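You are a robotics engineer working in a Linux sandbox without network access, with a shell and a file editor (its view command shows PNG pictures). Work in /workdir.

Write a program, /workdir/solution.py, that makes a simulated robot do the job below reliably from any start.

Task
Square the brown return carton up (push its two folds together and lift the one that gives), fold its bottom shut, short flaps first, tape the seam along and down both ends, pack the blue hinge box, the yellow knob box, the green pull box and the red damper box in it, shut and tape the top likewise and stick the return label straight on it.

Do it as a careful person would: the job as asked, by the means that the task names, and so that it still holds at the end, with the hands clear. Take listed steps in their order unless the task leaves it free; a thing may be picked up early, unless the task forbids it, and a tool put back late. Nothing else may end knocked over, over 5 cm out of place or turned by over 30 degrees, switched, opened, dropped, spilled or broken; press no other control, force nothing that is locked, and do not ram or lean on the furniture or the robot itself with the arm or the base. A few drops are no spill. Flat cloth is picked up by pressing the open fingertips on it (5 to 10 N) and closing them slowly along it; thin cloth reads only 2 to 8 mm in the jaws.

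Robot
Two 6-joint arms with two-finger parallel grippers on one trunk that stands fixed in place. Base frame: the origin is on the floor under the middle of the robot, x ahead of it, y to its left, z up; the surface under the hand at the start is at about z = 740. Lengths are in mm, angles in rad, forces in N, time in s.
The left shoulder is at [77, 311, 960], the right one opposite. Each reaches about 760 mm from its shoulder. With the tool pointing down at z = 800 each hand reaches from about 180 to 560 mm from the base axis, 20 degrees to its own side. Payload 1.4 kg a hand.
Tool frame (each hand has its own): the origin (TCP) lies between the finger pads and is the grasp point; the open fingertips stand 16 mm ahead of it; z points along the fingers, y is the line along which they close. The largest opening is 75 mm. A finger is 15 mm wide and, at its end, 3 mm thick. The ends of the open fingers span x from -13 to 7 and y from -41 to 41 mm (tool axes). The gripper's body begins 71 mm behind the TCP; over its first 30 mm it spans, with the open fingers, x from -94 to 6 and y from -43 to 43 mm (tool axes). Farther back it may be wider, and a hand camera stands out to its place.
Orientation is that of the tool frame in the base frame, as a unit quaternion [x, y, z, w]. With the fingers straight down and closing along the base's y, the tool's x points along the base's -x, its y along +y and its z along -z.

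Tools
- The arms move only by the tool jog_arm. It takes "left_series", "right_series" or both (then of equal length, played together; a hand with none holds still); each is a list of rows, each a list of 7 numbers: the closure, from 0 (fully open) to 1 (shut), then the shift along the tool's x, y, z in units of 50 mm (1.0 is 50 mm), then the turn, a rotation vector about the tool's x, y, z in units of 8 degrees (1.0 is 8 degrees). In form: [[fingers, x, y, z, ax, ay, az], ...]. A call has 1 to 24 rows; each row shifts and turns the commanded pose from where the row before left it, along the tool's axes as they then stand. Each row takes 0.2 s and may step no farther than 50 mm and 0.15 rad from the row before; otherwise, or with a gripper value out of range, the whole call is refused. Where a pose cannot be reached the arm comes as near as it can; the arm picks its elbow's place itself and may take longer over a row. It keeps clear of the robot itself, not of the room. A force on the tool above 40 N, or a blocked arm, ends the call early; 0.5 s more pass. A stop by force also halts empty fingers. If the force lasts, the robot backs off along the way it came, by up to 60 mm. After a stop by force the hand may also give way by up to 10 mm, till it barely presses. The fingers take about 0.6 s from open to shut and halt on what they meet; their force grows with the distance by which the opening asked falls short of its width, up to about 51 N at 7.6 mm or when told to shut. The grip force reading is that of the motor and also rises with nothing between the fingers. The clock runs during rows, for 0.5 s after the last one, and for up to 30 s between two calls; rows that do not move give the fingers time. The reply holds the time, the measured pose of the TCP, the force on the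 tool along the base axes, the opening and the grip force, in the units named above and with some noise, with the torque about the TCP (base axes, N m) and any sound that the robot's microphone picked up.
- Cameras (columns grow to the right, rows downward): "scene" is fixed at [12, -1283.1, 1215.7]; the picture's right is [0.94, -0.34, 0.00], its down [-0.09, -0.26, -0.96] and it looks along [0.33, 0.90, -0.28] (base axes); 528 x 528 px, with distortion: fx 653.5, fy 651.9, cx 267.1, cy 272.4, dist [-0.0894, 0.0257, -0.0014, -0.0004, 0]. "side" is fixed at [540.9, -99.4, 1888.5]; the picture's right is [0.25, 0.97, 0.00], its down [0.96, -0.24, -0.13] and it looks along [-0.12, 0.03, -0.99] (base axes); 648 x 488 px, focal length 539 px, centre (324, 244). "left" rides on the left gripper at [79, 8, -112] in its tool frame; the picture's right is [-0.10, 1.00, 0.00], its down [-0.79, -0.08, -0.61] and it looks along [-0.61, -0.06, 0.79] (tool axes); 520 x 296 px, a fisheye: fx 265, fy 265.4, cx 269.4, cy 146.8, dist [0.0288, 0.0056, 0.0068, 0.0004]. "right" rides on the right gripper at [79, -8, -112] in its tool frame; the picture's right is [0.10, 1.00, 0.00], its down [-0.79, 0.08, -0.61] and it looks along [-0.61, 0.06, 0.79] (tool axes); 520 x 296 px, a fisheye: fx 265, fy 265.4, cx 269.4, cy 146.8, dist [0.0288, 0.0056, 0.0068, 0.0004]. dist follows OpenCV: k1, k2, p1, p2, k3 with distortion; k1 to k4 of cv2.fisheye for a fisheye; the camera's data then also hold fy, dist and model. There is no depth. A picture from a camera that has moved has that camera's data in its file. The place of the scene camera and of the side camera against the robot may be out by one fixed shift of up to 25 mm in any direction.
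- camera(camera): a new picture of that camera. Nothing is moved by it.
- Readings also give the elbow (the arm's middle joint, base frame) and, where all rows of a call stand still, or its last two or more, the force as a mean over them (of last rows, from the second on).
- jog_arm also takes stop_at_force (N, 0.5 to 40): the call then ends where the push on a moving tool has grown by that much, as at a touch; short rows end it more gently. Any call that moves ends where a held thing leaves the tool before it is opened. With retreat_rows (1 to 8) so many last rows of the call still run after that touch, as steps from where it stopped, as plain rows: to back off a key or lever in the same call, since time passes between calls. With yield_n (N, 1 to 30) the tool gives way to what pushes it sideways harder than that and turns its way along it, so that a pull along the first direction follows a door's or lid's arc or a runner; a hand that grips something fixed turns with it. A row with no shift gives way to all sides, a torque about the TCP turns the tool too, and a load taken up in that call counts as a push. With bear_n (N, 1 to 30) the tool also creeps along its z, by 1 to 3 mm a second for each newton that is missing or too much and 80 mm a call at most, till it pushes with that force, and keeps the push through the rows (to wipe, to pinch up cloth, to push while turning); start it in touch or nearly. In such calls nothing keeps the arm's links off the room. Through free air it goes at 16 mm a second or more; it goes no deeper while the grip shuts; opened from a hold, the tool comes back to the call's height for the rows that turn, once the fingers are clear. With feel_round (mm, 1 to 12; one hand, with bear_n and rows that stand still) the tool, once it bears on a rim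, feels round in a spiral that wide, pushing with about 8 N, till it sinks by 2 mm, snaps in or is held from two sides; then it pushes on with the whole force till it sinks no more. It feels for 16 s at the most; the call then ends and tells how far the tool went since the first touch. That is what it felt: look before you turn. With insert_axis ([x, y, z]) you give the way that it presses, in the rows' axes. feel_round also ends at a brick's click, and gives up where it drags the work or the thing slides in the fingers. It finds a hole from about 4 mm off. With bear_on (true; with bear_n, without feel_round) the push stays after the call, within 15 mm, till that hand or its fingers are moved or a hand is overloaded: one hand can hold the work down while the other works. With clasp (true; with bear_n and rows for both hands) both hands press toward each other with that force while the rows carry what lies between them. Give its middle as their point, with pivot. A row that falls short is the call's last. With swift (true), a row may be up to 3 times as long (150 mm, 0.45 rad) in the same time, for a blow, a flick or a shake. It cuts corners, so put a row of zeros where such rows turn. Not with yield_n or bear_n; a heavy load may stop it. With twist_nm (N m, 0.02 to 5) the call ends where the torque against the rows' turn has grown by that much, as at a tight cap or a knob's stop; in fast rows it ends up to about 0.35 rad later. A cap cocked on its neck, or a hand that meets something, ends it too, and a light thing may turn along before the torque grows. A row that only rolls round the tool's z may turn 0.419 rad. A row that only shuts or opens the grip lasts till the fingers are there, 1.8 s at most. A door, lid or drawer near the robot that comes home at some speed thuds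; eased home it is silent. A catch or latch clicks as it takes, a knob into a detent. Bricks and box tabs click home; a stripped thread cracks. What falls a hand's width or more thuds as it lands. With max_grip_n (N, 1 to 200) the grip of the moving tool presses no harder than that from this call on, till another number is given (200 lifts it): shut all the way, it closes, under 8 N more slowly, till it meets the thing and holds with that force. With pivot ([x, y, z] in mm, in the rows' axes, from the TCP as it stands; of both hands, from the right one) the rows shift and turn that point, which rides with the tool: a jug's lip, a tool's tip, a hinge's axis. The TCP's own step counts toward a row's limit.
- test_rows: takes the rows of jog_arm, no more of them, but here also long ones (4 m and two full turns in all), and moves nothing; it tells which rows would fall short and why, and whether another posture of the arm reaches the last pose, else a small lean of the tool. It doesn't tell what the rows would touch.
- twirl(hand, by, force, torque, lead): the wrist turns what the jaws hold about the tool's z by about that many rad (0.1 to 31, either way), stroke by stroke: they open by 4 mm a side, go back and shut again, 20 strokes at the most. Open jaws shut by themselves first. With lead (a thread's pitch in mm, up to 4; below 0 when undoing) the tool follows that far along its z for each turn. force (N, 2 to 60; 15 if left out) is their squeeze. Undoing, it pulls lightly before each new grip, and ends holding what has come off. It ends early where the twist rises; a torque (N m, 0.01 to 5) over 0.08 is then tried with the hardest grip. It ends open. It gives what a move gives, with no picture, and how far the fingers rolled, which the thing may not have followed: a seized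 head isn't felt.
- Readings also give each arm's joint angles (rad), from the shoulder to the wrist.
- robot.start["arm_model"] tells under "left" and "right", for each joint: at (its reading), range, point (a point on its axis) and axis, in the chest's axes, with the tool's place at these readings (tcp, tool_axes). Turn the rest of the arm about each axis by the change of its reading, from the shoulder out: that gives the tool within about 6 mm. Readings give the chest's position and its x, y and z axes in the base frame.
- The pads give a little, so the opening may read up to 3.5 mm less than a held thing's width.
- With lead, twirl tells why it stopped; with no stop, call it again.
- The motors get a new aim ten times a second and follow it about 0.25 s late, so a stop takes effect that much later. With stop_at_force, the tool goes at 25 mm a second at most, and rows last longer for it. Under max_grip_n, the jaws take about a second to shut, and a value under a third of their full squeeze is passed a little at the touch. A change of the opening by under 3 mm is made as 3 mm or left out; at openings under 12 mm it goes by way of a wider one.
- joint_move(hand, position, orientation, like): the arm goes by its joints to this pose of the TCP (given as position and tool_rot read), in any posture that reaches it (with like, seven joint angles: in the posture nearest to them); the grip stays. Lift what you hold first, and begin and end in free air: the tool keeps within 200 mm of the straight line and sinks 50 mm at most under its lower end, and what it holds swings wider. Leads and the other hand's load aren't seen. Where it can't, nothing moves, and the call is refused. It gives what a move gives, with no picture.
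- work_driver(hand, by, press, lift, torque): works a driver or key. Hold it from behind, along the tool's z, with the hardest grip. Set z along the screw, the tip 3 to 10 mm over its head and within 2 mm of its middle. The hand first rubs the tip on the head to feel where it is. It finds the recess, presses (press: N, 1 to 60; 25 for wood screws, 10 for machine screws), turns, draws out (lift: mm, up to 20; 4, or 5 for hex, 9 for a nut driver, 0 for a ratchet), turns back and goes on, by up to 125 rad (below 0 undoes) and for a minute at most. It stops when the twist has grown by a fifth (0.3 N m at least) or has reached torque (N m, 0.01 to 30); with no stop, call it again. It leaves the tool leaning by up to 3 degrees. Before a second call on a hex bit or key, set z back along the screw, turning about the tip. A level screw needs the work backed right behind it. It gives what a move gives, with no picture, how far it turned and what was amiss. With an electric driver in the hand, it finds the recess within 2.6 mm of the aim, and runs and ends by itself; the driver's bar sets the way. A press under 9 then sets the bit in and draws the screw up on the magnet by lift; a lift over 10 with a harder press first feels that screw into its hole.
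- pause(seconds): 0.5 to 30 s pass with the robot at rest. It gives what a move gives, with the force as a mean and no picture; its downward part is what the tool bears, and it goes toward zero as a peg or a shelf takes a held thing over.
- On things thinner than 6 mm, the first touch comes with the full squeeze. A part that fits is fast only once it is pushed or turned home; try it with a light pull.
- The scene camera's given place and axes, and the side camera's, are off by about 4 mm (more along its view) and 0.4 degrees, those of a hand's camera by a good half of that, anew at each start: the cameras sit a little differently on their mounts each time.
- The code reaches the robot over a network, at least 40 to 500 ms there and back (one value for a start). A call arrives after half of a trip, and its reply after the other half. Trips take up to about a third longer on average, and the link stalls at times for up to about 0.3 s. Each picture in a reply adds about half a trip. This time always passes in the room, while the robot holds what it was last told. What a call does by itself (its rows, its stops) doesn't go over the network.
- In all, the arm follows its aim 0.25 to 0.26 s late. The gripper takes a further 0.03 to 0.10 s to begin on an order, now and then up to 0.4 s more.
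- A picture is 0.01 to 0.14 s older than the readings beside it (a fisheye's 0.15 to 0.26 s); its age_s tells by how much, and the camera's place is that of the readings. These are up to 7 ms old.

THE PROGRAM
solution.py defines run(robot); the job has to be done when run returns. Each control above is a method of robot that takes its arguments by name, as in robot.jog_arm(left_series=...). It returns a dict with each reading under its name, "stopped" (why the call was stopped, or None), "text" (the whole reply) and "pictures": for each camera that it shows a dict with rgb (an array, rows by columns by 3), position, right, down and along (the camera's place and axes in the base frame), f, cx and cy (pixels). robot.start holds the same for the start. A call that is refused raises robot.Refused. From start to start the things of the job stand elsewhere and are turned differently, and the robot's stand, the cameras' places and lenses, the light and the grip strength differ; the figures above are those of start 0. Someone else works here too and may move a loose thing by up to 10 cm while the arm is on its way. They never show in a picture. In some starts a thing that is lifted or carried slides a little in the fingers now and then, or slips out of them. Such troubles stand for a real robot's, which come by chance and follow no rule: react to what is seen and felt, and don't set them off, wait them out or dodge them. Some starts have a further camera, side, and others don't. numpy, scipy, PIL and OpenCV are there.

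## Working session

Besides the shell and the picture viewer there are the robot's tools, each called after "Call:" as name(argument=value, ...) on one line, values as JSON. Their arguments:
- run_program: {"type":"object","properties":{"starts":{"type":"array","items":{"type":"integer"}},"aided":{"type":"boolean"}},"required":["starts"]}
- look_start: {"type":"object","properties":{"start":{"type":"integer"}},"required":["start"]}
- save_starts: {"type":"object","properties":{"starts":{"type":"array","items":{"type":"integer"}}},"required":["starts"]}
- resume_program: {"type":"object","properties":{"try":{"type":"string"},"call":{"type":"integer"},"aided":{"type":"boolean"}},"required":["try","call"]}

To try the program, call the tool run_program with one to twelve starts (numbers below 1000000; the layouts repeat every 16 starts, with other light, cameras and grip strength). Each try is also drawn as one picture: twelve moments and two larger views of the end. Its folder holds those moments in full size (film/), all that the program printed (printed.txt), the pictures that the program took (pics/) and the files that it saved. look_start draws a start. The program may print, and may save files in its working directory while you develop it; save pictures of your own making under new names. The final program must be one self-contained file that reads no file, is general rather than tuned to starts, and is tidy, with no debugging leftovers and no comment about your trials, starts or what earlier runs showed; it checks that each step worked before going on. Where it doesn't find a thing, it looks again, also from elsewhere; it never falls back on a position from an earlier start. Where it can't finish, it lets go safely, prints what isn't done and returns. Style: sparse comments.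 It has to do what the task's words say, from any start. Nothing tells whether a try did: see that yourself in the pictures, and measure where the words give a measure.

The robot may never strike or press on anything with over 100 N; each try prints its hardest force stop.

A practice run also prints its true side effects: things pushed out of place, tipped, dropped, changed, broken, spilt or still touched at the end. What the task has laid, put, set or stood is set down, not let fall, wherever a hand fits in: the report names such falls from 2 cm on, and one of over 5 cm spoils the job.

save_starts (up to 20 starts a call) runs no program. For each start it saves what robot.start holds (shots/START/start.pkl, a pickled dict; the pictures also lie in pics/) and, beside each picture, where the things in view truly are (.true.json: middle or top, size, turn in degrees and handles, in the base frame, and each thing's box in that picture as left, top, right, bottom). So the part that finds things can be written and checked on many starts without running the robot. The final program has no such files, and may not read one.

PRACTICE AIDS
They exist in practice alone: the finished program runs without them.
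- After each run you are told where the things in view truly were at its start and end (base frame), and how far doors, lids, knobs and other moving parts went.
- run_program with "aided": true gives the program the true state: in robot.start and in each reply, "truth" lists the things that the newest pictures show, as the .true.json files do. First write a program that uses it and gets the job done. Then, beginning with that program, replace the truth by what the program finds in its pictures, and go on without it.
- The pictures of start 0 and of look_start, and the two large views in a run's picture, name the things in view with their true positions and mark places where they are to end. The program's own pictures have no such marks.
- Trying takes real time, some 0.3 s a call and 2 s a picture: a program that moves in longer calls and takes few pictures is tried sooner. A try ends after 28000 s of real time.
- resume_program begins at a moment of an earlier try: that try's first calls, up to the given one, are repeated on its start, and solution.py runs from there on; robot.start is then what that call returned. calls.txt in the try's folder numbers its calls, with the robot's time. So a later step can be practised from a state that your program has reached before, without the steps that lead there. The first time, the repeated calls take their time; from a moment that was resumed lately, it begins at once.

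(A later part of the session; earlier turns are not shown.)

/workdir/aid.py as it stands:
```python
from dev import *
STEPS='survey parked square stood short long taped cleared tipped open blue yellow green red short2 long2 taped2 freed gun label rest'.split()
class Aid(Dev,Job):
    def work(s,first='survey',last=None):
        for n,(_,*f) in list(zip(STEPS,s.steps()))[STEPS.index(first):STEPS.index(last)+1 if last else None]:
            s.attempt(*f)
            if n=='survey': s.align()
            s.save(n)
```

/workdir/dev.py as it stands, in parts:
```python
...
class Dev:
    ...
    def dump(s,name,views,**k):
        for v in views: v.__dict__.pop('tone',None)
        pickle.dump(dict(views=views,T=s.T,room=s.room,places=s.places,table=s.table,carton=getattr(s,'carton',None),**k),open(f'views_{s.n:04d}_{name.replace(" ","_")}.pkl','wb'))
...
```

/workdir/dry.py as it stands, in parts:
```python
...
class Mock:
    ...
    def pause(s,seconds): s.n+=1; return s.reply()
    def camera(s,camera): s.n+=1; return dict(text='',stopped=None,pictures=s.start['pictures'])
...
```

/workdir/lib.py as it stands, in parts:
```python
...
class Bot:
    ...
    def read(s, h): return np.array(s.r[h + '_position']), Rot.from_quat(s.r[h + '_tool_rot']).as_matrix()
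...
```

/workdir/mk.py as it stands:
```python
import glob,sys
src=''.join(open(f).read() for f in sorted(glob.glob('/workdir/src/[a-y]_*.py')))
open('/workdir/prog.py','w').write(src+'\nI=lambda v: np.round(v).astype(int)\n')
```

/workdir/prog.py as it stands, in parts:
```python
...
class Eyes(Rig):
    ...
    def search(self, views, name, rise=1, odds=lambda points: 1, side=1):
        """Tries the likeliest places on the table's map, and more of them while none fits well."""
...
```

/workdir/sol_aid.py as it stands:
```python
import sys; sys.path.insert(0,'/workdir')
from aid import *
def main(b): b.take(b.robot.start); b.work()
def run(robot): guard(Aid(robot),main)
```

```bash
cd /workdir; cat runs/122_start97/printed.txt; head -5 runs/122_start97/calls.txt; awk 'NR>195 && NR<300' runs/122_start97/calls.txt | cut -c1-70 | paste - - - | column -t -s$'\t' | cut -c1-200; cat runs/122_start100/printed.txt; grep -n -i "stop\|force" runs/122_start100/calls.txt | head -20
```

```text
Stopped: a place is out of the right arm's reach. Not done: fold the bottom short flaps, fold the bottom long flaps, tape the bottom, lay the boxes ready, tip the carton over, stand it on its bottom, pack the blue box, pack the yellow box, pack the green box, pack the red box, fold the top short flaps, fold the top long flaps, tape the top, slide the carton aside, put the tape gun back, stick the label on, take the hands away.
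1 3.0 s jog_arm
2 4.6 s jog_arm
3 7.8 s jog_arm
4 8.8 s pause
5 8.9 s camera
Stopped: no room or reach to hold the carton. Not done: tape the top, slide the carton aside, put the tape gun back, stick the label on, take the hands away.bash: column: command not found
```

```bash
cd /workdir; cat src/d_sight.py | sed -n 1,269p | grep -n "def \|^class " ; cat src/e_things.py
```

```text
10:class View:
13:    def __init__(self, arm, other, picture):
34:    def locate(self):
39:    def hide(self, blocks):
48:    def tone(self):
52:    def sample(self, image, pixels):
57:    def sees(self, point):
60:    def bent(self):
64:    def project(self, points):
69:    def rays(self, pixels):
75:def match(views):
96:def calibrate(arms, views):
104:    def lines(faults):
112:    def error(a, b):
143:def plate(corner, u, v):
147:def solid(low, high):
153:def depth(eye, rays, plates):
163:class Edges:
166:    def __init__(self, views, shape, x, contrast, offsets, creases=0):
190:    def scores(self, changes, blur):
195:    def draw(self, change, stray, spread, widths):
206:def fit(views, shape, starts, spread, contrast, **options):
212:    def rough(start):
216:    def fine(x):
231:def mosaic(views, z, likeness):
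242:def whiten(views):
256:def spotted(chart, plates, yaws):


# ---------------------------------------------------------------- the things

CARD, FLAP, WALL = 3.5, 76, 101
HALF_W, HALF_L, LEGS, BASE = 78.5, 113.5, FLAP + WALL, WALL + CARD
BOXES = {'green': vec(125, 40, 30), 'blue': vec(100, 55, 38), 'red': vec(70, 45, 28), 'yellow': vec(75, 50, 38)}
FAR, LEFT, NEAR, RIGHT = 0, 90, 180, 270
ROLLER, ROLLER_RADIUS, GUN_WEIGHT, GUN_HEIGHT = vec(141, -50, 0), 12, 5.2, TABLE + 29
GUN_BALLS = vec(*[(x, -17, 0, 22) for x in (-135, -105, -75, -45, -20)], (37, 9, 0, 56), (95, -20, -3, 27),
                (118, -30, 0, 26), (141, -50, -14, 17), (141, -50, 14, 17))


def like(tone, weights):
    return lambda t: np.exp(-(t - tone) ** 2 @ vec(*weights))


def hue(u, v):
    def likeness(t):
        strength = np.clip(4 * (t[..., 1:] @ (u, v) - 1.5 * np.abs(t[..., 1:] @ (v, -u)) - .08), 0, 1)
        return strength * np.clip(2 * t[..., 0] + 3.2, 0, 1) ** 2
    return likeness


def disc(centre, radius, thickness=0):
    half = vec(radius * cos(15), radius * sin(15), thickness / 2)
    strip = solid(-half, half)[[0, 2, 3, 5] if thickness else [2]]
    return np.vstack([place(*centre, yaw)(strip) for yaw in range(0, 180, 30)])


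def border(size, width):
    return np.array([plate(s * size / 2, -s * size[i] * np.eye(3)[i], -s * width * np.eye(3)[1 - i])
                     for i, s in product((0, 1), (-1, 1))])


# A thing's shape in its own frame, that frame's height, and how it shows on a map and at its edges.
Look = namedtuple('Look', 'plates z stamp level likeness contrast yaws tries')


def box_look(size, u, v):
    u, v = unit(vec(u, v))
    return Look(solid(-size / 2, size / 2), size[2] / 2, border(size, 4), size[2], hue(u, v), vec(0, u, v) * 5,
                range(0, 180, 15), 12)


FLAT = np.vstack([solid((-111, -123, 4), (35, 123, 9.5)), solid((45, -126.5, 8), (261, 126.5, 12)),
                  solid((-111, -126.5, 0), (110, 126.5, 3.5)), solid((110, -123, 2), (261, 123, 7))])
RED_PARTS = np.vstack([solid((-150, -26.7, -14), (-24, -8.4, 15.4)), disc((37, 9.2, 24), 37)])
LABEL_WHITE = plate((-38, -57, 0), 76 * X, 95.6 * Y)[None]
BROWN, ON_WOOD = like((-.32, .11, .2), (15, 150, 80)), vec(-2, 3, 3)
LOOKS = {'gun': Look(RED_PARTS, 29, RED_PARTS, 50, hue(.97, -.24), vec(0, 3, -3), range(0, 360, 5), 3),
         'carton': Look(FLAT, 0, FLAT[:12], 8, BROWN, ON_WOOD, range(0, 360, 3), 10),
         'feeder': Look(solid((-57.4, -49.2, 0), (59.4, 56.8, 73)), 0, border(vec(124, 124, 0), 18), 70,
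                        lambda t: np.clip(-2 * t[..., 0] - 1.2, 0, 1) * (t[..., 1] < .05), vec(-1.5, -1, -1),
                        range(-130, -45, 10), 9),
         'green': box_look(BOXES['green'], -1, .5), 'blue': box_look(BOXES['blue'], -.67, -.75),
         'red': box_look(BOXES['red'], 1, -.25), 'yellow': box_look(BOXES['yellow'], .03, 1.1)}
UPTURNED = LOOKS['gun']._replace(plates=np.vstack([solid((-150, -26.7, -24), (-72, -8.4, 6)), disc((37, 9, -5), 54, 48)]),
                                 level=35, contrast=vec(0, 4, 0), tries=5)


def flap(rim, side, angle):
    """The frame on a flap's hinge: x is its outward normal, z runs to its edge."""
    R = rim.R @ turn(Z, side)
    return Place(rim.p + R @ (vec(HALF_L - CARD, 0, -CARD) if side % 180 else vec(HALF_W - CARD, 0, 0)),
                 R @ turn(Y, -angle))


# How the opened carton may be found: the height to its upper hinges, likely angles of the flaps there, likely shears.
Stance = namedtuple('Stance', 'height lying shorts longs shears', defaults=(False, (0,), (0,), (0,)))
SHUT = False, (90,), (90,)
SPRUNG = Stance(LEGS, True, shears=(0, -20, -38, -54, -68, -80))


def shell(x, height, lying):
    """The squared carton's plates; x holds x, y, yaw, its shear and the angles of its upper flaps."""
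    plates = [plate((-HALF_W, -HALF_L, 0), 2 * HALF_W * X, 2 * HALF_L * Y)] if height == BASE else []
    for side, angle in zip((FAR, LEFT, NEAR, RIGHT), x[4:]):
        out, half = (HALF_L, HALF_W) if side % 180 else (HALF_W, HALF_L)
        plates.append(place(0, 0, 0, side)(plate((out, -half, 0), 2 * half * Y, height * Z)))
        plates.append(flap(place(0, 0, height), side, angle)(plate((CARD, 4 - half, 0), 2 * (half - 4) * Y, FLAP * Z)))
    plates = np.array(plates) @ vec([cos(x[3]), sin(x[3]), 0], Y, Z)
    if lying:
        plates = plates @ turn(Y, 90) + vec((height + FLAP) / 2, 0, HALF_W * cos(x[3]))
    return place(x[0], x[1], TABLE, x[2])(plates)


class GunGrip:
    """A grip on the handle of the lying gun, with the camera toward its nose or its tail."""

    def __init__(self, along, lean, to_nose):
        self.tool = Place(vec(along, -17, -7), down(180 * to_nose, lean))
        self.roller = self.tool.local(ROLLER)
        self.load = GUN_WEIGHT, self.tool.local(vec(-6, -10, 0)), np.c_[self.tool.local(GUN_BALLS[:, :3]), GUN_BALLS[:, 3]]

    def on(self, gun):
        return Aim(gun(self.tool.p), gun.R @ self.tool.R)

    def rolling(self, top, y, z, steep, facing=0, force=0):
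        """The roller at y, z over the seam; it presses down, or to the right as facing grows."""
        R = top.R @ turn(Z, -90) @ turn(Y, steep) @ turn(X, 90) @ self.tool.R
        return Aim(top(0, y, z), R, self.roller, top.R @ vec(0, -sin(facing), -cos(facing)) * force)


TAPING = GunGrip(-56, 4, True)
```

```bash
cd /workdir; cat stub_probe.py; echo; python3 - <<'E'
for run,lo,hi in (('122_start97',150,609),):
    L=[l.split() for l in open(f'runs/{run}/calls.txt')]
    o=''
    for l in L[lo:hi]:
        k={'jog_arm':'j','pause':'p','camera':'c','joint_move':'M'}[l[3]]
        o+= (f' [{l[0]}:{float(l[1]):.0f}s]' if int(l[0])%20==0 else '')+k
    print(o)
L=[l.split() for l in open(f'runs/122_start100/calls.txt')]
o=''
for l in L[1350:]:
    k={'jog_arm':'j','pause':'p','camera':'c','joint_move':'M'}[l[3]]
    o+= (f' [{l[0]}:{float(l[1]):.0f}s]' if int(l[0])%40==0 else '')+k
print(o)
E
ls runs/122_start97 runs/121_start85 | head -30; cat rangepics.py
```

```text
import pickle
def run(robot):
    print(robot.start['text'][:260])
    robot.pause(seconds=.5)
    r = robot.camera(camera='left')
    pickle.dump(r, open('probe.pkl', 'wb'))
    for t in r.get('truth', []):
        if 'green' in str(t.get('name', '')):
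            print(t)

cjpcjjjjj [160:254s]jjjpcjpcjjpcjpcjjpcp [180:290s]cjjjjjjjjjjjjjjjjjjj [200:321s]jjjjpjjjjpcjpcjpcjjp [220:374s]cjpcjpcjjjjjjjjjpcjp [240:410s]cjpcjjpcjpcjpcjjjjjj [260:459s]jjjjpcjpcjpcjjpcjpcj [280:502s]jjjjpjjjjpcjpcjpcjjp [300:561s]cjpcjpcjjpcjpcjpcjpc [320:597s]jjpcjpcjpcjpcjjpcjpc [340:632s]jpcjpcjpcjjpcjpcjpcj [360:659s]pcjpcjjjjjjjjjjjjpcj [380:705s]pcjpcjjpcjpcjpcjjpcj [400:740s]pcjpcjpcjjpcjpcjpcjp [420:767s]cjjjjjjjjpcjpcjpcjjp [440:813s]cjpcjpcjjjjjjjjpcjpc [460:854s]jpcjjpcjpcjpcjjpcjpc [480:891s]jpcjpcjjpcjpcjpcjpcj [500:927s]jjjjjjjjjjpcjpcjpcjj [520:961s]pcjpcjjjjjjjpcjpcjpc [540:998s]jjpcjpcjpcjjpcjpcjpc [560:1030s]jpcjjpcjpcjpcjpcjpcj [580:1064s]pcjpcjpcjpcjjjjpcjjj [600:1092s]jjjjjjjjjj
cjjpcjpcj [1360:2800s]pcjjjjjjjjjjjpcjpcjpcjjpcjpcjpcjjjjjjjjj [1400:2886s]jjpcjpcjpcjjpcjpcjpcjpcjpcjpcjpcjpcjjjjp [1440:2956s]cjjpcjjjjjjjjjjjjjjjjjjjjjjjjjjjjjjjjjjj [1480:3026s]jjjjjjjjjjjjjjjjjjjjjjjjjjjjjjpcjpcjpcjj [1520:3099s]pcjpcjpcjjjjjjjjjjjpcjpcjpcjjpcjpcjpcjjj [1560:3183s]jjjjjjjjpcjpcjpcjjpcjpcjpcjjjjjjjjjjjpcj [1600:3264s]pcjpcjjpcjpcjpcjjjjjjjjjjjpcjpcjpcjjpcjp [1640:3340s]cjpcjpcjpcjpcjpcjpcjjjjpcjjpcjjjjjjjjjjj [1680:3418s]jjjjjjjjjjjjjjjjjjjjjjjjjjjjjjjjjjjjjjjj [1720:3470s]jjjjjjjjjjjjjjpcjpcjpcjjpcjpcjpcjjjjjjjj [1760:3553s]jjjpcjpcjpcjjpcjpcjpcjjjjjjjjjjjpcjpcjpc [1800:3636s]jjpcjpcjpcjjjjjjjjjjjpcjpcjpcjjpcjpcjpcj [1840:3721s]jjjjjjjjjjpcjpcjpcjjpcjpcjpcjpcjpcjpcjpc [1880:3797s]jpcjjjjpcjjpcjjjjjjjjjjjjjjjjjjjjjjjjjjj [1920:3869s]jjjjjjjjjjjjjjjjjjjjjjjjjjjjjjjjjjjjjjpc [1960:3933s]jpcjpcjjpcjpcjpcjjjjjjjjjjjpcjpcjpcjjpcj [2000:4017s]pcjpcjjjjjjjjjjjpcjpcjpcjjpcjpcjpcjjjjjj [2040:4102s]jjjjjpcjpcjpcjjpcjpcjpcjjjjjjjjjjjpcjpcj [2080:4184s]pcjjpcjpcjpcjpcjpcjpcjpcjpcjjjjpcjjpcjjj [2120:4264s]jjjjjjjjjjjjjjjjjjjjjjjjjjjjjjjjjjjjjjjj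 [2160:4322s]jjjjjjjjjjjjjjjjjjjjjjpcjpcjpcjjpcjpcjpc [2200:4403s]jpcjpcjpcjpcjpcjjjjpcjjjjMjjMjjjjjjjjjjj [2240:4478s]pcjpcjpcjpcjjpcjjjjpcjjjjjMjjMjjjjjjjjjj [2280:4554s]jpcjpcjpcjpcjpcjjjjpcjjjjjMjjMjjjjjjjjjj [2320:4630s]jpcjpcjpcjpcjpcjjjjpcjjjjjMjjMjjjjjjjjjj [2360:4703s]jjjjjj
runs/121_start85:
calls.txt
film.png
log.txt
printed.txt
shot_0780_scene.pkl
shot_0787_scene.pkl
shot_0796_scene.pkl
shot_0804_scene.pkl
shot_0813_scene.pkl
shot_0820_scene.pkl
shot_0827_scene.pkl
shot_0836_scene.pkl
shot_0845_scene.pkl
solution.py
views_0749_rim.pkl
views_0762_green.pkl
views_0766_green_hover.pkl

runs/122_start97:
calls.txt
film.png
printed.txt
solution.py
import sys,glob,cv2,numpy as np,re
run=sys.argv[1]; s=sys.argv[2]; a=int(sys.argv[3]); b=int(sys.argv[4]); cols=int(sys.argv[5]); sc=float(sys.argv[6])
d=glob.glob(f'runs/{run}_start{s}')[0]
num=lambda f:int(re.match(r'\d+',f.split('/')[-1]).group())
fs=[f for f in sorted(glob.glob(d+'/pics/*.png'),key=num) if a<=num(f)<=b]
ims=[]
for f in fs:
    im=cv2.imread(f); im=cv2.resize(im,(int(520*sc),int(296*sc)),interpolation=cv2.INTER_AREA)
    cv2.putText(im,f.split('/')[-1][:-4],(3,15),0,.5,(0,255,0),2); ims.append(im)
while len(ims)%cols: ims.append(ims[0]*0)
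cv2.imwrite('v/a.png',np.vstack([np.hstack(ims[i:i+cols]) for i in range(0,len(ims),cols)])); print(len(fs))
```

```bash
cd /workdir; cat > stub_probe.py <<'E'
import pickle
def run(robot):
    robot.pause(seconds=.5)
    r = robot.camera(camera='scene')
    pickle.dump(r, open('probe.pkl', 'wb'))
E
cp stub_probe.py solution.py
```

```text
(no output)
```

Call:
resume_program(try="122_start97", call=279, aided=true)

```text
start 97: the program ran to its end; ended at 499 s after 2 calls; force stops 0; side effects: none; picture: runs/123_start97/film.png
truly, at the start (base frame, mm): blue hinge box middle [502.0, 345.0, 759.0], turned 64.0 degrees; brown return carton inside top [464.0, 156.0, 818.0], turned -93.0 degrees; yellow knob box middle [750.0, 413.0, 759.0], turned 97.0 degrees; green pull box middle [523.0, 512.0, 755.0], turned -48.0 degrees; red damper box middle [682.0, 186.0, 754.0], turned 134.0 degrees; return label middle [572.0, -398.0, 815.0], turned -61.0 degrees; brown return carton back bottom flap middle [413.0, 9.0, 751.0], turned to 0.0 degrees (shut 90.0, open 0.0); brown return carton right bottom flap middle [416.0, -27.0, 744.0], turned to -0.0 degrees (shut 90.0, open 0.0); brown return carton front bottom flap middle [420.0, 158.0, 742.0], turned to 0.0 degrees (shut 90.0, open 0.0); brown return carton back wall middle [502.0, 5.0, 751.0], turned to 178.0 degrees (shut 90.0, open 0.0); brown return carton right wall middle [501.0, -31.0, 744.0], turned to 2.0 degrees (shut 90.0, open 0.0); brown return carton left bottom flap middle [425.0, 193.0, 748.0], turned to 0.0 degrees (shut 90.0, open 0.0); brown return carton left wall middle [510.0, 189.0, 748.0], turned to 2.0 degrees (shut 90.0, open 0.0); brown return carton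 right top flap middle [585.0, -34.0, 744.0], turned to -0.0 degrees (shut 90.0, open 0.0); brown return carton back top flap middle [591.0, 1.0, 751.0], turned to 0.0 degrees (shut 90.0, open 0.0); red tape gun middle [567.0, -196.0, 769.0], turned 2.0 degrees
truly, at the end (base frame, mm): brown return carton middle [364.0, -83.0, 866.0], turned -85.0 degrees; blue hinge box middle [502.0, 345.0, 759.0], turned 64.0 degrees; brown return carton inside top [440.0, -76.0, 911.0], turned -85.0 degrees; yellow knob box middle [750.0, 413.0, 759.0], turned 97.0 degrees; green pull box middle [523.0, 512.0, 755.0], turned -48.0 degrees; red damper box middle [697.0, 188.0, 754.0], turned 120.0 degrees; return label middle [572.0, -398.0, 815.0], turned -61.0 degrees; brown return carton left bottom flap middle [431.0, 22.0, 951.0], turned to 0.1 degrees (shut 90.0, open 0.0); brown return carton left wall middle [431.0, 22.0, 866.0], turned to 79.9 degrees (shut 90.0, open 0.0); brown return carton front bottom flap middle [365.0, -83.0, 955.0], turned to 1.0 degrees (shut 90.0, open 0.0); brown return carton right bottom flap middle [450.0, -200.0, 951.0], turned to 1.4 degrees (shut 90.0, open 0.0); brown return carton back bottom flap middle [517.0, -95.0, 955.0], turned to -0.3 degrees (shut 90.0, open 0.0); brown return carton left top flap middle [431.0, 22.0, 782.0], turned to 0.0 degrees (shut 90.0, open 0.0); brown return carton back wall middle [517.0, -95.0, 866.0], turned to 100.1 degrees (shut 90.0, open 0.0); brown return carton right wall middle [450.0, -201.0, 866.0], turned to 79.9 degrees (shut 90.0, open 0.0); brown return carton front top flap middle [365.0, -83.0, 778.0], turned to 1.1 degrees (shut 90.0, open 0.0)
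truly, parts that move: brown return carton back bottom flap turns from 90 (shut) to 0 (open) degrees: 0 at the start, -9.8 to 7.2 on the way, -0.3 at the end; brown return carton right bottom flap turns from 90 (shut) to 0 (open) degrees: -0 at the start, -0.1 to 5.2 on the way, 1.4 at the end; brown return carton front bottom flap turns from 90 (shut) to 0 (open) degrees: 0 at the start, -1 to 1.3 on the way, 1 at the end; brown return carton back wall turns from 90 (shut) to 0 (open) degrees: 178 at the start, 45 to 178 on the way, 100.1 at the end; brown return carton right wall turns from 90 (shut) to 0 (open) degrees: 2 at the start, 2 to 135 on the way, 79.9 at the end; brown return carton left bottom flap turns from 90 (shut) to 0 (open) degrees: 0 at the start, 0 to 0.1 on the way, 0.1 at the end; brown return carton left wall turns from 90 (shut) to 0 (open) degrees: 2 at the start, 2 to 135 on the way, 79.9 at the end; brown return carton right top flap turns from 90 (shut) to 0 (open) degrees: -0 at the start, -0 to -0 on the way, -0 at the end
```

```bash
cd /workdir; cp final.py solution.py; ls runs | tail -3; ls runs/123*/pics | tail -40 | tr '\n' ' '
```

```text
122_start98
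122_start99
123_start97
322_scene.json 322_scene.png 
```

```bash
cd /workdir; ls runs | grep -c .; for d in runs/11[0-38]_start* runs/10[4-9]_start*; do [ -f $d/log.txt ] || continue; python3 - "$d" <<'E'
import sys,re
d=sys.argv[1]; L=open(d+'/log.txt').read().split('\n')
out=[];last=None
for l in L:
    m=re.search(r'shell \[(.*?)\] err \[(.*?)\]',l)
    if m:
        x=list(map(int,m[1].split())); e=list(map(int,m[2].split())); last=f'{x[3]}/{x[3]-e[3]}'
    m=re.search(r'CHECKPOINT (\w+)',l)
    if m and m[1] in('square','stood','short','long'): out.append(f'{m[1]} {last}')
if out: print(d[5:],*out)
E
done 2>&1 | tail -60; cat lg mm; sed -n 1,60p mock.py
```

```text
210
112_start71 square -2/-2 stood -2/-3
113_start71 square 0/0 stood -2/-2
118_start72 square 2/2 stood 1/1 short 1/1 long 2/2
118_start84 square 2/2 stood 1/0 short 1/0 long 1/0
118_start85 square 3/3 stood 1/1 short 1/1 long 2/1
118_start86 square 2/2 stood 0/0 short 1/0 long 2/0
118_start87 square 2/2 stood 1/0 short 1/0 long 0/-1
118_start88 square 1/1 stood 0/1 short 1/1 long -1/0
104_start48 square 1/1 stood 1/1 short 0/0 long 2/1
104_start49 square 2/2 stood 1/1 short 1/1 long -4/-3
104_start51 square 1/1 stood -1/-1 short 0/0 long 0/0
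104_start52 square 1/1 stood 0/1 short 1/0 long 3/1
104_start53 square 2/2 stood 1/1 short 0/-1 long 2/2
104_start54 square 2/2 stood 1/1 short 0/0 long -2/-2
104_start55 square 2/2 stood 0/-1 short 0/0 long -1/-2
104_start56 square 2/2 stood 1/1 short 0/0 long 0/1
104_start57 square 2/3 stood 1/1 short 1/0 long 1/2
104_start58 square 0/0 stood -1/-1 short -2/-3 long 2/1
104_start59 square 1/2 stood -2/-2 short 0/-1 long 2/0
107_start60 square 0/0 stood 0/0 short 1/0 long -2/-1
107_start61 square -4/-4 stood -4/-4 short -1/-3 long 0/0
107_start62 square -2/-1 stood -3/-4 short -2/-3 long -2/0
107_start63 square 2/2 stood 0/0 short 0/-1 long 2/1
107_start64 square 1/1 stood 1/1 short -1/0 long 0/0
107_start65 square 1/1 stood 0/0 short 0/-1 long 1/0
107_start66 square 2/2 stood 2/2 short 2/1 long 1/0
107_start67 square 0/1 stood 0/0 short 0/-1 long 1/1
107_start68 square 0/0 stood -3/-2 short -1/-2 long 0/1
107_start69 square 2/2 stood 2/1 short 2/0 long 2/2
107_start70 square -3/-3 stood -5/-5 short -1/-3 long -1/0
107_start71 square -3/-2 stood -3/-3 short -2/-3 long 1/1
#!/usr/bin/env python3
# lg run from to [grep]
import sys,re,glob
for d in sorted(glob.glob(f'/workdir/runs/{sys.argv[1]}*')):
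    L=open(d+'/log.txt').read().split('\n'); a,b=sys.argv[2:4]; g=sys.argv[4] if len(sys.argv)>4 else '.'
    i=next((i for i,l in enumerate(L) if l.endswith('CHECKPOINT '+a)),-1 if a=='-' else None)
    if i is None: continue
    j=next((j for j,l in enumerate(L) if j>i and l.endswith('CHECKPOINT '+b)),len(L)); print('==',d.split('/')[-1])
    for l in L[i+1:j]:
        if l and not l.startswith(' ') and re.search(g,l): print(re.sub(r'\[ ','[',re.sub(r' +',' ',re.sub(r'^\[(\d+) \d+s\]',r'\1',l)))[:150])
#!/bin/bash
# mm first last layouts...
export OMP_NUM_THREADS=1 OPENBLAS_NUM_THREADS=1; a=$1; b=$2; shift 2; cd /workdir
echo $@ | tr ' ' '\n' | xargs -P2 -I{} sh -c "timeout 280 python3 mock.py $a $b {} > v/m{} 2>&1"; for l in $@; do cat v/m$l; done | sed 's/  */ /g; s/\[ /[/g'
"""Kinematic stand-in: runs the job on believed places, reports reach and collision trouble."""
from aid import *
import inspect,t7
class Mock(Aid):
    t=0; verbose=1
    def __init__(s,lay):
        r=t7.R(); r.start=pickle.load(open('shots/0/start.pkl','rb')); super().__init__(r); s.bad=[]
        fs=[f for f in sorted(glob.glob('runs/*/ck_survey.pkl')) if int(f.split('start')[1].split('/')[0])%16==lay]; f=f'v/ck{lay}.pkl'
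        if not fs and not os.path.exists(f):
            arms,V,T,s0=pickle.load(open(f'runs/077_start{lay+16}/survey.pkl','rb'))
            for v in V: v.past_arms=v.free
            s.arms=s.left,s.right=arms; s.room['unseen']=[]; s.take_stock(V); pickle.dump({k:v for k,v in s.__dict__.items() if k!='robot'},open(f,'wb'))
        s.__dict__.update(pickle.load(open(fs[-1] if fs else f,'rb'))); s.T={}
    def note(s,*a):
        if s.verbose>1 or a[0] in os.environ.get('N','').split(','): print('  ',*a)
    def st(s,*a,**k): pass
    tell=save=dump=look=st
    def check_stayed(s,n,*a): return s.places[n]
    def hub(s): return np.ones(3,bool)
    def seize_gun(s,*g): s.right.opening=22; return super().seize_gun(*g)
    def call(s,c,**a): s.t+=a.get('seconds',.3); return {}
    def flag(s,m):
        fr=[f for f in inspect.stack() if f.function not in ('flag','play','move','go','follow','grip','settle','roll','press','travel','route','rest')][0]
        m=f'{fr.function}:{fr.lineno} {m}'
        if m not in s.bad[-3:]: s.bad.append(m); s.verbose and print('  ',m)
    def play(s,paths,**o):
        n=max(map(len,paths.values())); s.t+=.2*n+.8*(n//24+1); worst={}
        for i in range(n):
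            for arm,p in paths.items():
                a=arm.aim=p[min(i,len(p)-1)]; arm.aim_q=q=arm.joints(a); arm.told_q=q-arm.error(q); arm.told=Place(*arm.chain(arm.told_q,True)[:2]); arm.sent=arm.told
            for arm in paths:
                q=arm.aim_q; names=[k for k,b in s.room.items() for _ in b]+['shoulder','other']; g=s.gaps(arm,q); g[FINGER_ENDS]+=8
                if len(arm.balls): g[-len(arm.balls):,names.index('table')]+=40
                vals={'reach':(arm.leeway(q)-1,I(deg(q)))}
                for k in set(names)-{'carton','work',*([s.busy] if hasattr(s,'busy') else [])}: c=g[:,[n_==k for n_ in names]]; vals[k]=(c.min()-{'robot':4,'other':15}.get(k,0),c.min(1).argmin())
                for k,v in vals.items():
                    if v[0]<worst.get((arm.name,k),(-.5,))[0]: worst[arm.name,k]=v
        if worst: s.flag(' '.join(f'{a[0]}/{k} {v[0]:.0f} {v[1]}' for (a,k),v in worst.items()))
    def route(s,arm,goal,skip):
        names=[k for k,b in s.room.items() if k not in skip for _ in b]+['shoulder','other']
        g=s.gaps(arm,np.array([arm.q,goal]),skip=skip)
        for e in (0,1):
            for j,k in enumerate(names):
                if g[e,:,j].min()<0: s.flag(f'travel {arm.name} {("starts","ends")[e]} in {k} {g[e,:,j].min():.0f} ball {g[e,:,j].argmin()}')
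        return super().route(arm,goal,skip)
    def find(s,n,*arms): s.busy=n; s.rest(*arms); return s.places[n]
    lift_wall=lambda s,f,A,force: s.go(s.right,*[s.lifter(f,a,force=force) for a in A],step=8)
    def find_carton(s,st,*o):
        s.rest(*s.arms); s.shear=0; s.stance=st; s.longs,s.shorts=vec(*[st.longs[0]]*2),vec(*[st.shorts[0]]*2); s.views=[]
        s.carton_lies(s.carton,st.height) if st.lying else s.carton_stands(s.carton,st.height,FLAP*cos(min(st.longs[0],st.shorts[0]))+4)
    def tape_shown(s,h): return 1
    box_inside=lambda s,*a: True
    def box_slide(s,name,*a):
        done=s.__dict__.setdefault('slid',set())
        if name in done: return 0
        done.add(name); return s.random.choice([-1,1])*s.random.uniform(.25,.49)*BOXES[name][0]
    def attempt(s,f,d=None): f()
    def pin_flat(s,*f):
        with suppress(Miss): super().pin_flat(*f)
    def find_label(s,v,spot,droop=0): return spot
```

```bash
cd /workdir; python3 mk.py && cp sol_aid.py solution.py
```

```text
(no output)
```

Call:
run_program(starts=[97,100], aided=true)

```text
start 97: the program ran to its end; ended at 2224 s after 1420 calls; force stops 0; side effects: none; picture: runs/124_start97/film.png
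truly, at the start (base frame, mm): blue hinge box middle [502.0, 345.0, 759.0], turned 64.0 degrees; brown return carton inside top [464.0, 156.0, 818.0], turned -93.0 degrees; yellow knob box middle [750.0, 413.0, 759.0], turned 97.0 degrees; green pull box middle [523.0, 512.0, 755.0], turned -48.0 degrees; red damper box middle [682.0, 186.0, 754.0], turned 134.0 degrees; return label middle [572.0, -398.0, 815.0], turned -61.0 degrees; brown return carton back bottom flap middle [413.0, 9.0, 751.0], turned to 0.0 degrees (shut 90.0, open 0.0); brown return carton right bottom flap middle [416.0, -27.0, 744.0], turned to -0.0 degrees (shut 90.0, open 0.0); brown return carton front bottom flap middle [420.0, 158.0, 742.0], turned to 0.0 degrees (shut 90.0, open 0.0); brown return carton back wall middle [502.0, 5.0, 751.0], turned to 178.0 degrees (shut 90.0, open 0.0); brown return carton right wall middle [501.0, -31.0, 744.0], turned to 2.0 degrees (shut 90.0, open 0.0); brown return carton left bottom flap middle [425.0, 193.0, 748.0], turned to 0.0 degrees (shut 90.0, open 0.0); brown return carton left wall middle [510.0, 189.0, 748.0], turned to 2.0 degrees (shut 90.0, open 0.0); brown return carton right top flap middle [585.0, -34.0, 744.0], turned to -0.0 degrees (shut 90.0, open 0.0); brown return carton back top flap middle [591.0, 1.0, 751.0], turned to 0.0 degrees (shut 90.0, open 0.0); red tape gun middle [567.0, -196.0, 769.0], turned 2.0 degrees
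truly, at the end (base frame, mm): brown return carton middle [507.0, -23.0, 792.0], turned -90.0 degrees; blue hinge box middle [466.0, -9.0, 765.0], turned -91.0 degrees; brown return carton inside top [430.0, -23.0, 748.0], turned -90.0 degrees; yellow knob box middle [475.0, -15.0, 803.0], turned 91.0 degrees; green pull box middle [395.0, -11.0, 762.0], turned 90.0 degrees; red damper box middle [398.0, -10.0, 791.0], turned 90.0 degrees; return label middle [397.0, -22.0, 845.0], turned -2.0 degrees; label feeder middle [594.0, -386.0, 777.0], turned -61.0 degrees; brown return carton right wall middle [429.0, -134.0, 792.0], turned to 90.2 degrees (shut 90.0, open 0.0); brown return carton right top flap middle [430.0, -96.0, 837.0], turned to 93.8 degrees (shut 90.0, open 0.0); brown return carton left wall middle [430.0, 89.0, 792.0], turned to 90.2 degrees (shut 90.0, open 0.0)
truly, parts that move: brown return carton back bottom flap turns from 90 (shut) to 0 (open) degrees: 0 at the start, -10.5 to 90.7 on the way, 90 at the end; brown return carton right bottom flap turns from 90 (shut) to 0 (open) degrees: -0 at the start, -0.1 to 153.9 on the way, 89.7 at the end; brown return carton front bottom flap turns from 90 (shut) to 0 (open) degrees: 0 at the start, -1.4 to 90.6 on the way, 90 at the end; brown return carton back wall turns from 90 (shut) to 0 (open) degrees: 178 at the start, 45.1 to 178 on the way, 89.8 at the end; brown return carton right wall turns from 90 (shut) to 0 (open) degrees: 2 at the start, 2 to 134.9 on the way, 90.2 at the end; brown return carton left bottom flap turns from 90 (shut) to 0 (open) degrees: 0 at the start, 0 to 154.3 on the way, 89.7 at the end; brown return carton left wall turns from 90 (shut) to 0 (open) degrees: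 2 at the start, 2 to 134.9 on the way, 90.2 at the end; brown return carton right top flap turns from 90 (shut) to 0 (open) degrees: -0 at the start, -0.4 to 154.5 on the way, 93.8 at the end

start 100: the program ran to its end; ended at 2586 s after 1303 calls; force stops 0; side effects: none; picture: runs/124_start100/film.png
truly, at the start (base frame, mm): brown return carton middle [378.0, 206.0, 742.0], turned -94.0 degrees; blue hinge box middle [480.0, 389.0, 759.0], turned -168.0 degrees; brown return carton inside top [334.0, 209.0, 818.0], turned -94.0 degrees; yellow knob box middle [427.0, 554.0, 759.0], turned 103.0 degrees; green pull box middle [358.0, 419.0, 755.0], turned -71.0 degrees; red damper box middle [560.0, 535.0, 754.0], turned -128.0 degrees; return label middle [431.0, -327.0, 815.0], turned -81.0 degrees; brown return carton back bottom flap middle [280.0, 62.0, 751.0], turned to 0.0 degrees (shut 90.0, open 0.0); brown return carton right bottom flap middle [281.0, 27.0, 744.0], turned to -0.0 degrees (shut 90.0, open 0.0); brown return carton back wall middle [369.0, 56.0, 751.0], turned to 178.0 degrees (shut 90.0, open 0.0); brown return carton right wall middle [366.0, 21.0, 744.0], turned to 2.0 degrees (shut 90.0, open 0.0); brown return carton right top flap middle [451.0, 16.0, 744.0], turned to -0.0 degrees (shut 90.0, open 0.0); brown return carton back top flap middle [457.0, 51.0, 751.0], turned to 0.0 degrees (shut 90.0, open 0.0); brown return carton front bottom flap middle [290.0, 212.0, 742.0], turned to 0.0 degrees (shut 90.0, open 0.0); brown return carton left bottom flap middle [296.0, 247.0, 748.0], turned to 0.0 degrees (shut 90.0, open 0.0); brown return carton left wall middle [381.0, 241.0, 748.0], turned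 to 2.0 degrees (shut 90.0, open 0.0)
truly, at the end (base frame, mm): blue hinge box middle [475.0, 131.0, 765.0], turned 89.0 degrees; brown return carton inside top [439.0, 116.0, 748.0], turned -90.0 degrees; yellow knob box middle [484.0, 131.0, 803.0], turned -89.0 degrees; green pull box middle [405.0, 130.0, 762.0], turned 90.0 degrees; red damper box middle [409.0, 133.0, 791.0], turned 91.0 degrees; return label middle [405.0, 118.0, 845.0], turned -1.0 degrees; label feeder middle [456.0, -323.0, 777.0], turned -81.0 degrees; brown return carton left wall middle [439.0, 230.0, 792.0], turned to 91.3 degrees (shut 90.0, open 0.0); brown return carton left top flap middle [438.0, 192.0, 839.0], turned to 89.9 degrees (shut 90.0, open 0.0); brown return carton back top flap middle [401.0, 120.0, 843.0], turned to 90.2 degrees (shut 90.0, open 0.0); brown return carton left bottom flap middle [438.0, 192.0, 745.0], turned to 89.7 degrees (shut 90.0, open 0.0); brown return carton back wall middle [362.0, 120.0, 792.0], turned to 88.7 degrees (shut 90.0, open 0.0); brown return carton front top flap middle [478.0, 117.0, 843.0], turned to 90.2 degrees (shut 90.0, open 0.0); brown return carton back bottom flap middle [401.0, 120.0, 742.0], turned to 90.0 degrees (shut 90.0, open 0.0)
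truly, parts that move: brown return carton back bottom flap turns from 90 (shut) to 0 (open) degrees: 0 at the start, -9.7 to 90.5 on the way, 90 at the end; brown return carton right bottom flap turns from 90 (shut) to 0 (open) degrees: -0 at the start, -0 to 153.8 on the way, 89.7 at the end; brown return carton back wall turns from 90 (shut) to 0 (open) degrees: 178 at the start, 45 to 178 on the way, 88.7 at the end; brown return carton right wall turns from 90 (shut) to 0 (open) degrees: 2 at the start, 2 to 135 on the way, 91.3 at the end; brown return carton right top flap turns from 90 (shut) to 0 (open) degrees: -0 at the start, -0 to 154.2 on the way, 93.6 at the end; brown return carton back top flap turns from 90 (shut) to 0 (open) degrees: 0 at the start, -0.7 to 90.3 on the way, 90.2 at the end; brown return carton front bottom flap turns from 90 (shut) to 0 (open) degrees: 0 at the start, -1 to 90.6 on the way, 90 at the end; brown return carton left bottom flap turns from 90 (shut) to 0 (open) degrees: 0 at the start, 0 to 154.3 on the way, 89.7 at the end
```

```bash
cd /workdir; cp final.py solution.py; ./lg 124_start97 parked long | cut -c1-170 | head -120
```

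```text
== 124_start97
157 found carton [508 163 -92] err [1 5 0] q64
162 drag [505 88 -92] [484 74 -93] -150 0 0
162 dragged l [488 222 747] miss [3 2 2] [0 -1 0] F [2 2 4] o 0
162 dragged r [481 -70 752] miss [-4 -5 -3] [-1 1 -1] F [3 2 5] o 0
177 found carton [498 150 -94] err [2 2 0] q60
183 found carton hover [497 151 -94] err [2 3 0] q72
188 pin free 4.3062982204712625
189 ledge 3.1749139732322647
194 floor -0.993306824735896 0.35577469993449995
194 under r [381 -99 739] miss [-2 7 1] [1 0 1] F [-3 -3 3] o 75
195 pin 4 0.1
196 pin 24 0.1
197 pin 44 -0.0
198 pin 64 -0.0
199 pin 84 -0.0
200 pin 104 -0.0
202 pin 110 0.1
203 pin 130 0.1
204 carton [502 152 745] yaw -95 tilt 1 | fb -1 lw 134 rb 4 rw 134
227 shell [502 154 -5 2 3 2 -4 2] err [1 0 0 0 3 2 -4 2] q63
228 CHECKPOINT square
232 pinched r [405 144 911] miss [-1 -1 -3] [0 1 -1] F [1 1 -1] o 3
257 shell [437 -86 6 2 4 2 0 3] err [1 0 0 0 3 2 0 2] q77
258 CHECKPOINT stood
258 off [4. -1.5 0.6]
263 short l [425 -5 860] miss [4 -2 1] [-1 -1 0] F [2 -6 5] o 0
263 short r [445 -167 862] miss [0 1 0] [0 0 0] F [-1 6 6] o 0
264 carton [361 -94 866] yaw -85 tilt 90 | bb 1 ft 1 lb 154 lw 91 rb 154 rw 91
268 carton [361 -93 866] yaw -85 tilt 90 | bb 1 ft 1 lb 94 lw 91 rb 94 rw 91
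285 shell [437 -84 6 2 5 55 -2 97] err [0 0 0 1 3 -39 -2 4] q74
286 CHECKPOINT short
286 off [4.3 0.2 0.6]
294 astride l [497 -12 913] miss [0 0 3] [0 0 0] F [1 -1 -1] o 26
294 astride r [347 -49 975] miss [2 1 0] [0 0 0] F [-2 0 0] o 0
295 carton [361 -93 866] yaw -85 tilt 90 | bb 1 fb 1 lb 94 lw 90 rb 94 rw 90
314 near l [501 -13 918] miss [-4 1 -2] [0 1 -1] F [0 0 -2] o 26
314 near r [423 -77 922] miss [-4 1 -1] [-1 1 0] F [0 0 7] o 0
315 carton [372 -102 866] yaw -80 tilt 90 | bb 1 bt 2 fb 90 ft 2 lb 94 lw 90 rb 94 rw 90
320 carton [355 -98 866] yaw -84 tilt 90 | bb 68 fb 90 ft 8 lb 94 lw 92 rb 95 rw 92
322 rolled l [476 0 952] miss [2 -2 5] [0 -1 -1] F [-2 1 0] o 22
323 carton [356 -98 866] yaw -84 tilt 90 | bb 33 fb 90 ft 7 lb 94 lw 92 rb 95 rw 92
326 far l [451 -36 919] miss [-1 -2 2] [-1 0 -1] F [2 0 12] o 0
326 far r [422 -76 920] miss [-3 0 1] [-1 1 0] F [0 0 15] o 0
327 carton [355 -98 866] yaw -84 tilt 90 | bb 90 bt 1 fb 90 ft 8 lb 94 lw 92 rb 96 rw 92
331 carton [361 -97 866] yaw -83 tilt 90 | bb 53 bt 2 fb 53 ft 2 lb 94 lw 90 rb 94 rw 90
351 shell [437 -87 7 1 57 97 55 96] err [0 -1 0 1 4 3 2 2] q59
```

```bash
cd /workdir; cmp final.py solution.py && echo same; ls runs | tail -4; ./lg 124_start100 long taped 'tape spot|hold|shell|off|TROUBLE' ; ./lg 124_start100 long2 taped2 'tape spot|hold|shell|off|TROUBLE|roller'; ./lg 124_start100 - survey; sed -n '226,266p' runs/122_start97/calls.txt | tr '\n' ';' | sed 's/ s / /g; s/jog_arm/j/g;s/camera/c/g;s/pause/p/g'
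```

```text
same
122_start99
123_start97
124_start100
124_start97
== 124_start100
352 tape spot [437 -65 740] 8.0 18 32
352 off [2.2 -3.1 0.1]
432 hold [18. 10. 0.] [44 -35 -83]
438 hold l [452 -55 915] miss [4 -1 6] [-1 -1 0] F [-2 1 11] o 0
453 hold l [457 -54 915] miss [-1 -1 6] [-1 0 0] F [-3 2 10] o 0
485 shell [444 -69 8 2 91 93 90 93] err [0 -1 0 0 1 0 0 -1] q63
== 124_start100
993 tape spot [455 -73 740] 9.999999999999998 1 -12
993 off [-15.4 16.9 1. ]
1022 shell [451 -73 9 -1 57 94 56 98] err [-1 0 0 1 3 6 4 4] q75
1022 off [-4. 0.7 -1. ]
1058 roller [0 -130 -58] [-128 -58 80 -90 0] [0.3 -0.1 0.7] [0. 0. 0.]
1062 roller [-6 -91 6] [-90 12 78 0 9] [1.4 -0.1 0. ] [0. 0. 0.]
1065 roller [-4 -74 6] [-70 12 70 0 12] [2.6 0.7 0. ] [0. 0. 0.]
1096 roller [-1 130 0] [130 0 15 90 0] [0.8 -0.6 -1.1] [0. 0. 0.]
1100 roller [-1 130 -19] [130 -20 5 90 0] [0.9 -0.6 -1.1] [0. 0. 0.]
1100 hold [18. 10. 0.] [44 -35 -83]
1106 hold l [462 -62 840] miss [5 2 8] [0 -1 0] F [-2 0 11] o 0
1121 roller [3 130 -62] [126 -58 5 90 0] [1. -0.2 -1.2] [5.7 1.3 0. ]
1121 hold l [464 -60 841] miss [3 -1 7] [-1 -1 0] F [-6 -1 12] o 0
1153 shell [451 -73 9 0 96 94 88 94] err [-1 0 0 1 6 4 -2 0] q76
== 124_start100
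112 survey [-10 0 0] 0.3 gun [-2 0 0] q83 carton [0 -1 0] q55 feeder [-1 1 0] q74 green [0 0 0] q70 blue [0 0 0] q84 red [1 1 0] q63 yellow [0 0 -1] q
226 382.2 c;227 388.6 j;228 389.8 j;229 392.2 j;230 393.4 j;231 394.6 j;232 396.1 j;233 401.5 j;234 403.4 j;235 406.3 j;236 407.3 p;237 407.4 c;238 409.4 j;239 410.4 p;240 410.5 c;241 414.3 j;242 415.4 p;243 415.4 c;244 418.2 j;245 421.9 j;246 422.9 p;247 423.0 c;248 424.8 j;249 425.9 p;250 425.9 c;251 430.1 j;252 431.1 p;253 431.2 c;254 443.8 j;255 444.8 j;256 447.1 j;257 448.3 j;258 453.5 j;259 457.9 j;260 459.0 j;261 460.8 j;262 466.0 j;263 470.8 j;264 471.9 p;265 471.9 c;266 472.9 j;
```

```bash
cd /workdir; grep -n "def choose" -A16 src/a_geom.py; cat src/k_label.py | sed -n 1,40p
```

```text
163:def choose(options, rate, enough, least, what):
164-    """The first option that is good enough, or else the best."""
165-    best, mark = None, least
166-    for option in options:
167-        value = rate(option)
168-        if value >= enough:
169-            return option
170-        if value > mark:
171-            best, mark = option, value
172-    if best is None:
173-        raise Trouble(f'no room or reach {what}')
174-    return best
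175-
176-

    # the label

    @staticmethod
    def label_grip(label, slant, pitch=33, y=-42, z=0):
        return Aim(label(0, y, z), label.R @ turn(X, -pitch) @ turn(Z, 90 + slant) @ frame(X, Y), TIP)

    def peeling(self, label, slant, pitch):
        return [self.label_grip(label, slant, pitch, y, z) for y, z in ((-80, 3), (-42, 3), (-52, 10), (-75, 30), (-100, 95))]

    def laying(self, label, slant):
        return [self.label_grip(label, slant, 33, y, z) for y, z in ((-28, 90), (-15, 70), (-22, 55), (-30, 40), (-36, 22), (-39, 7))]

    @staticmethod
    def label_place(carton):
        return Place(carton(-33, 0, BASE + CARD), carton.R)

    @staticmethod
    def fed_label(feeder):
        return Place(feeder(0, -26, 75), feeder.R)

    def last_stand(self):
        """Slides the shut carton to where it is clear of the gun's place and the label can be laid."""
        right, label, balls = self.right, self.fed_label(self.places['feeder']), self.gun_home(GUN_BALLS[:, :3])
        grips = sorted(product(range(-30, 51, 10), (25, 30, 35, 40)), key=lambda grip: abs(grip[0]) + 2 * grip[1])
        self.peel = choose(grips, lambda grip: self.ease(right, self.peeling(label, *grip), .6, ['feeder', 'gun', 'carton'],
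                                                         tips=False), 10, -5, 'to take the label')

        def rate(spot):
            block = spot.block((-HALF_W, -HALF_L, 0), (HALF_W, HALF_L, BASE))
            return min((distance(balls, block) - GUN_BALLS[:, 3]).min() - 35, distance(label.p, block) - 150,
                       self.ease(right, self.laying(self.label_place(spot), self.peel[0]), 1, ['carton', 'gun']))

        spots = [place(430, y, TABLE, yaw) for yaw in (0, -10, -20) for y in range(-20, 161, 20)]
        spot = choose(spots, rate, 12, -20, 'for the carton')
        self.note('last stand', self.peel, I(spot.p), round(spot.yaw))
        self.stand_at(spot, BASE)

    def take_label(self):
        right = self.right
```

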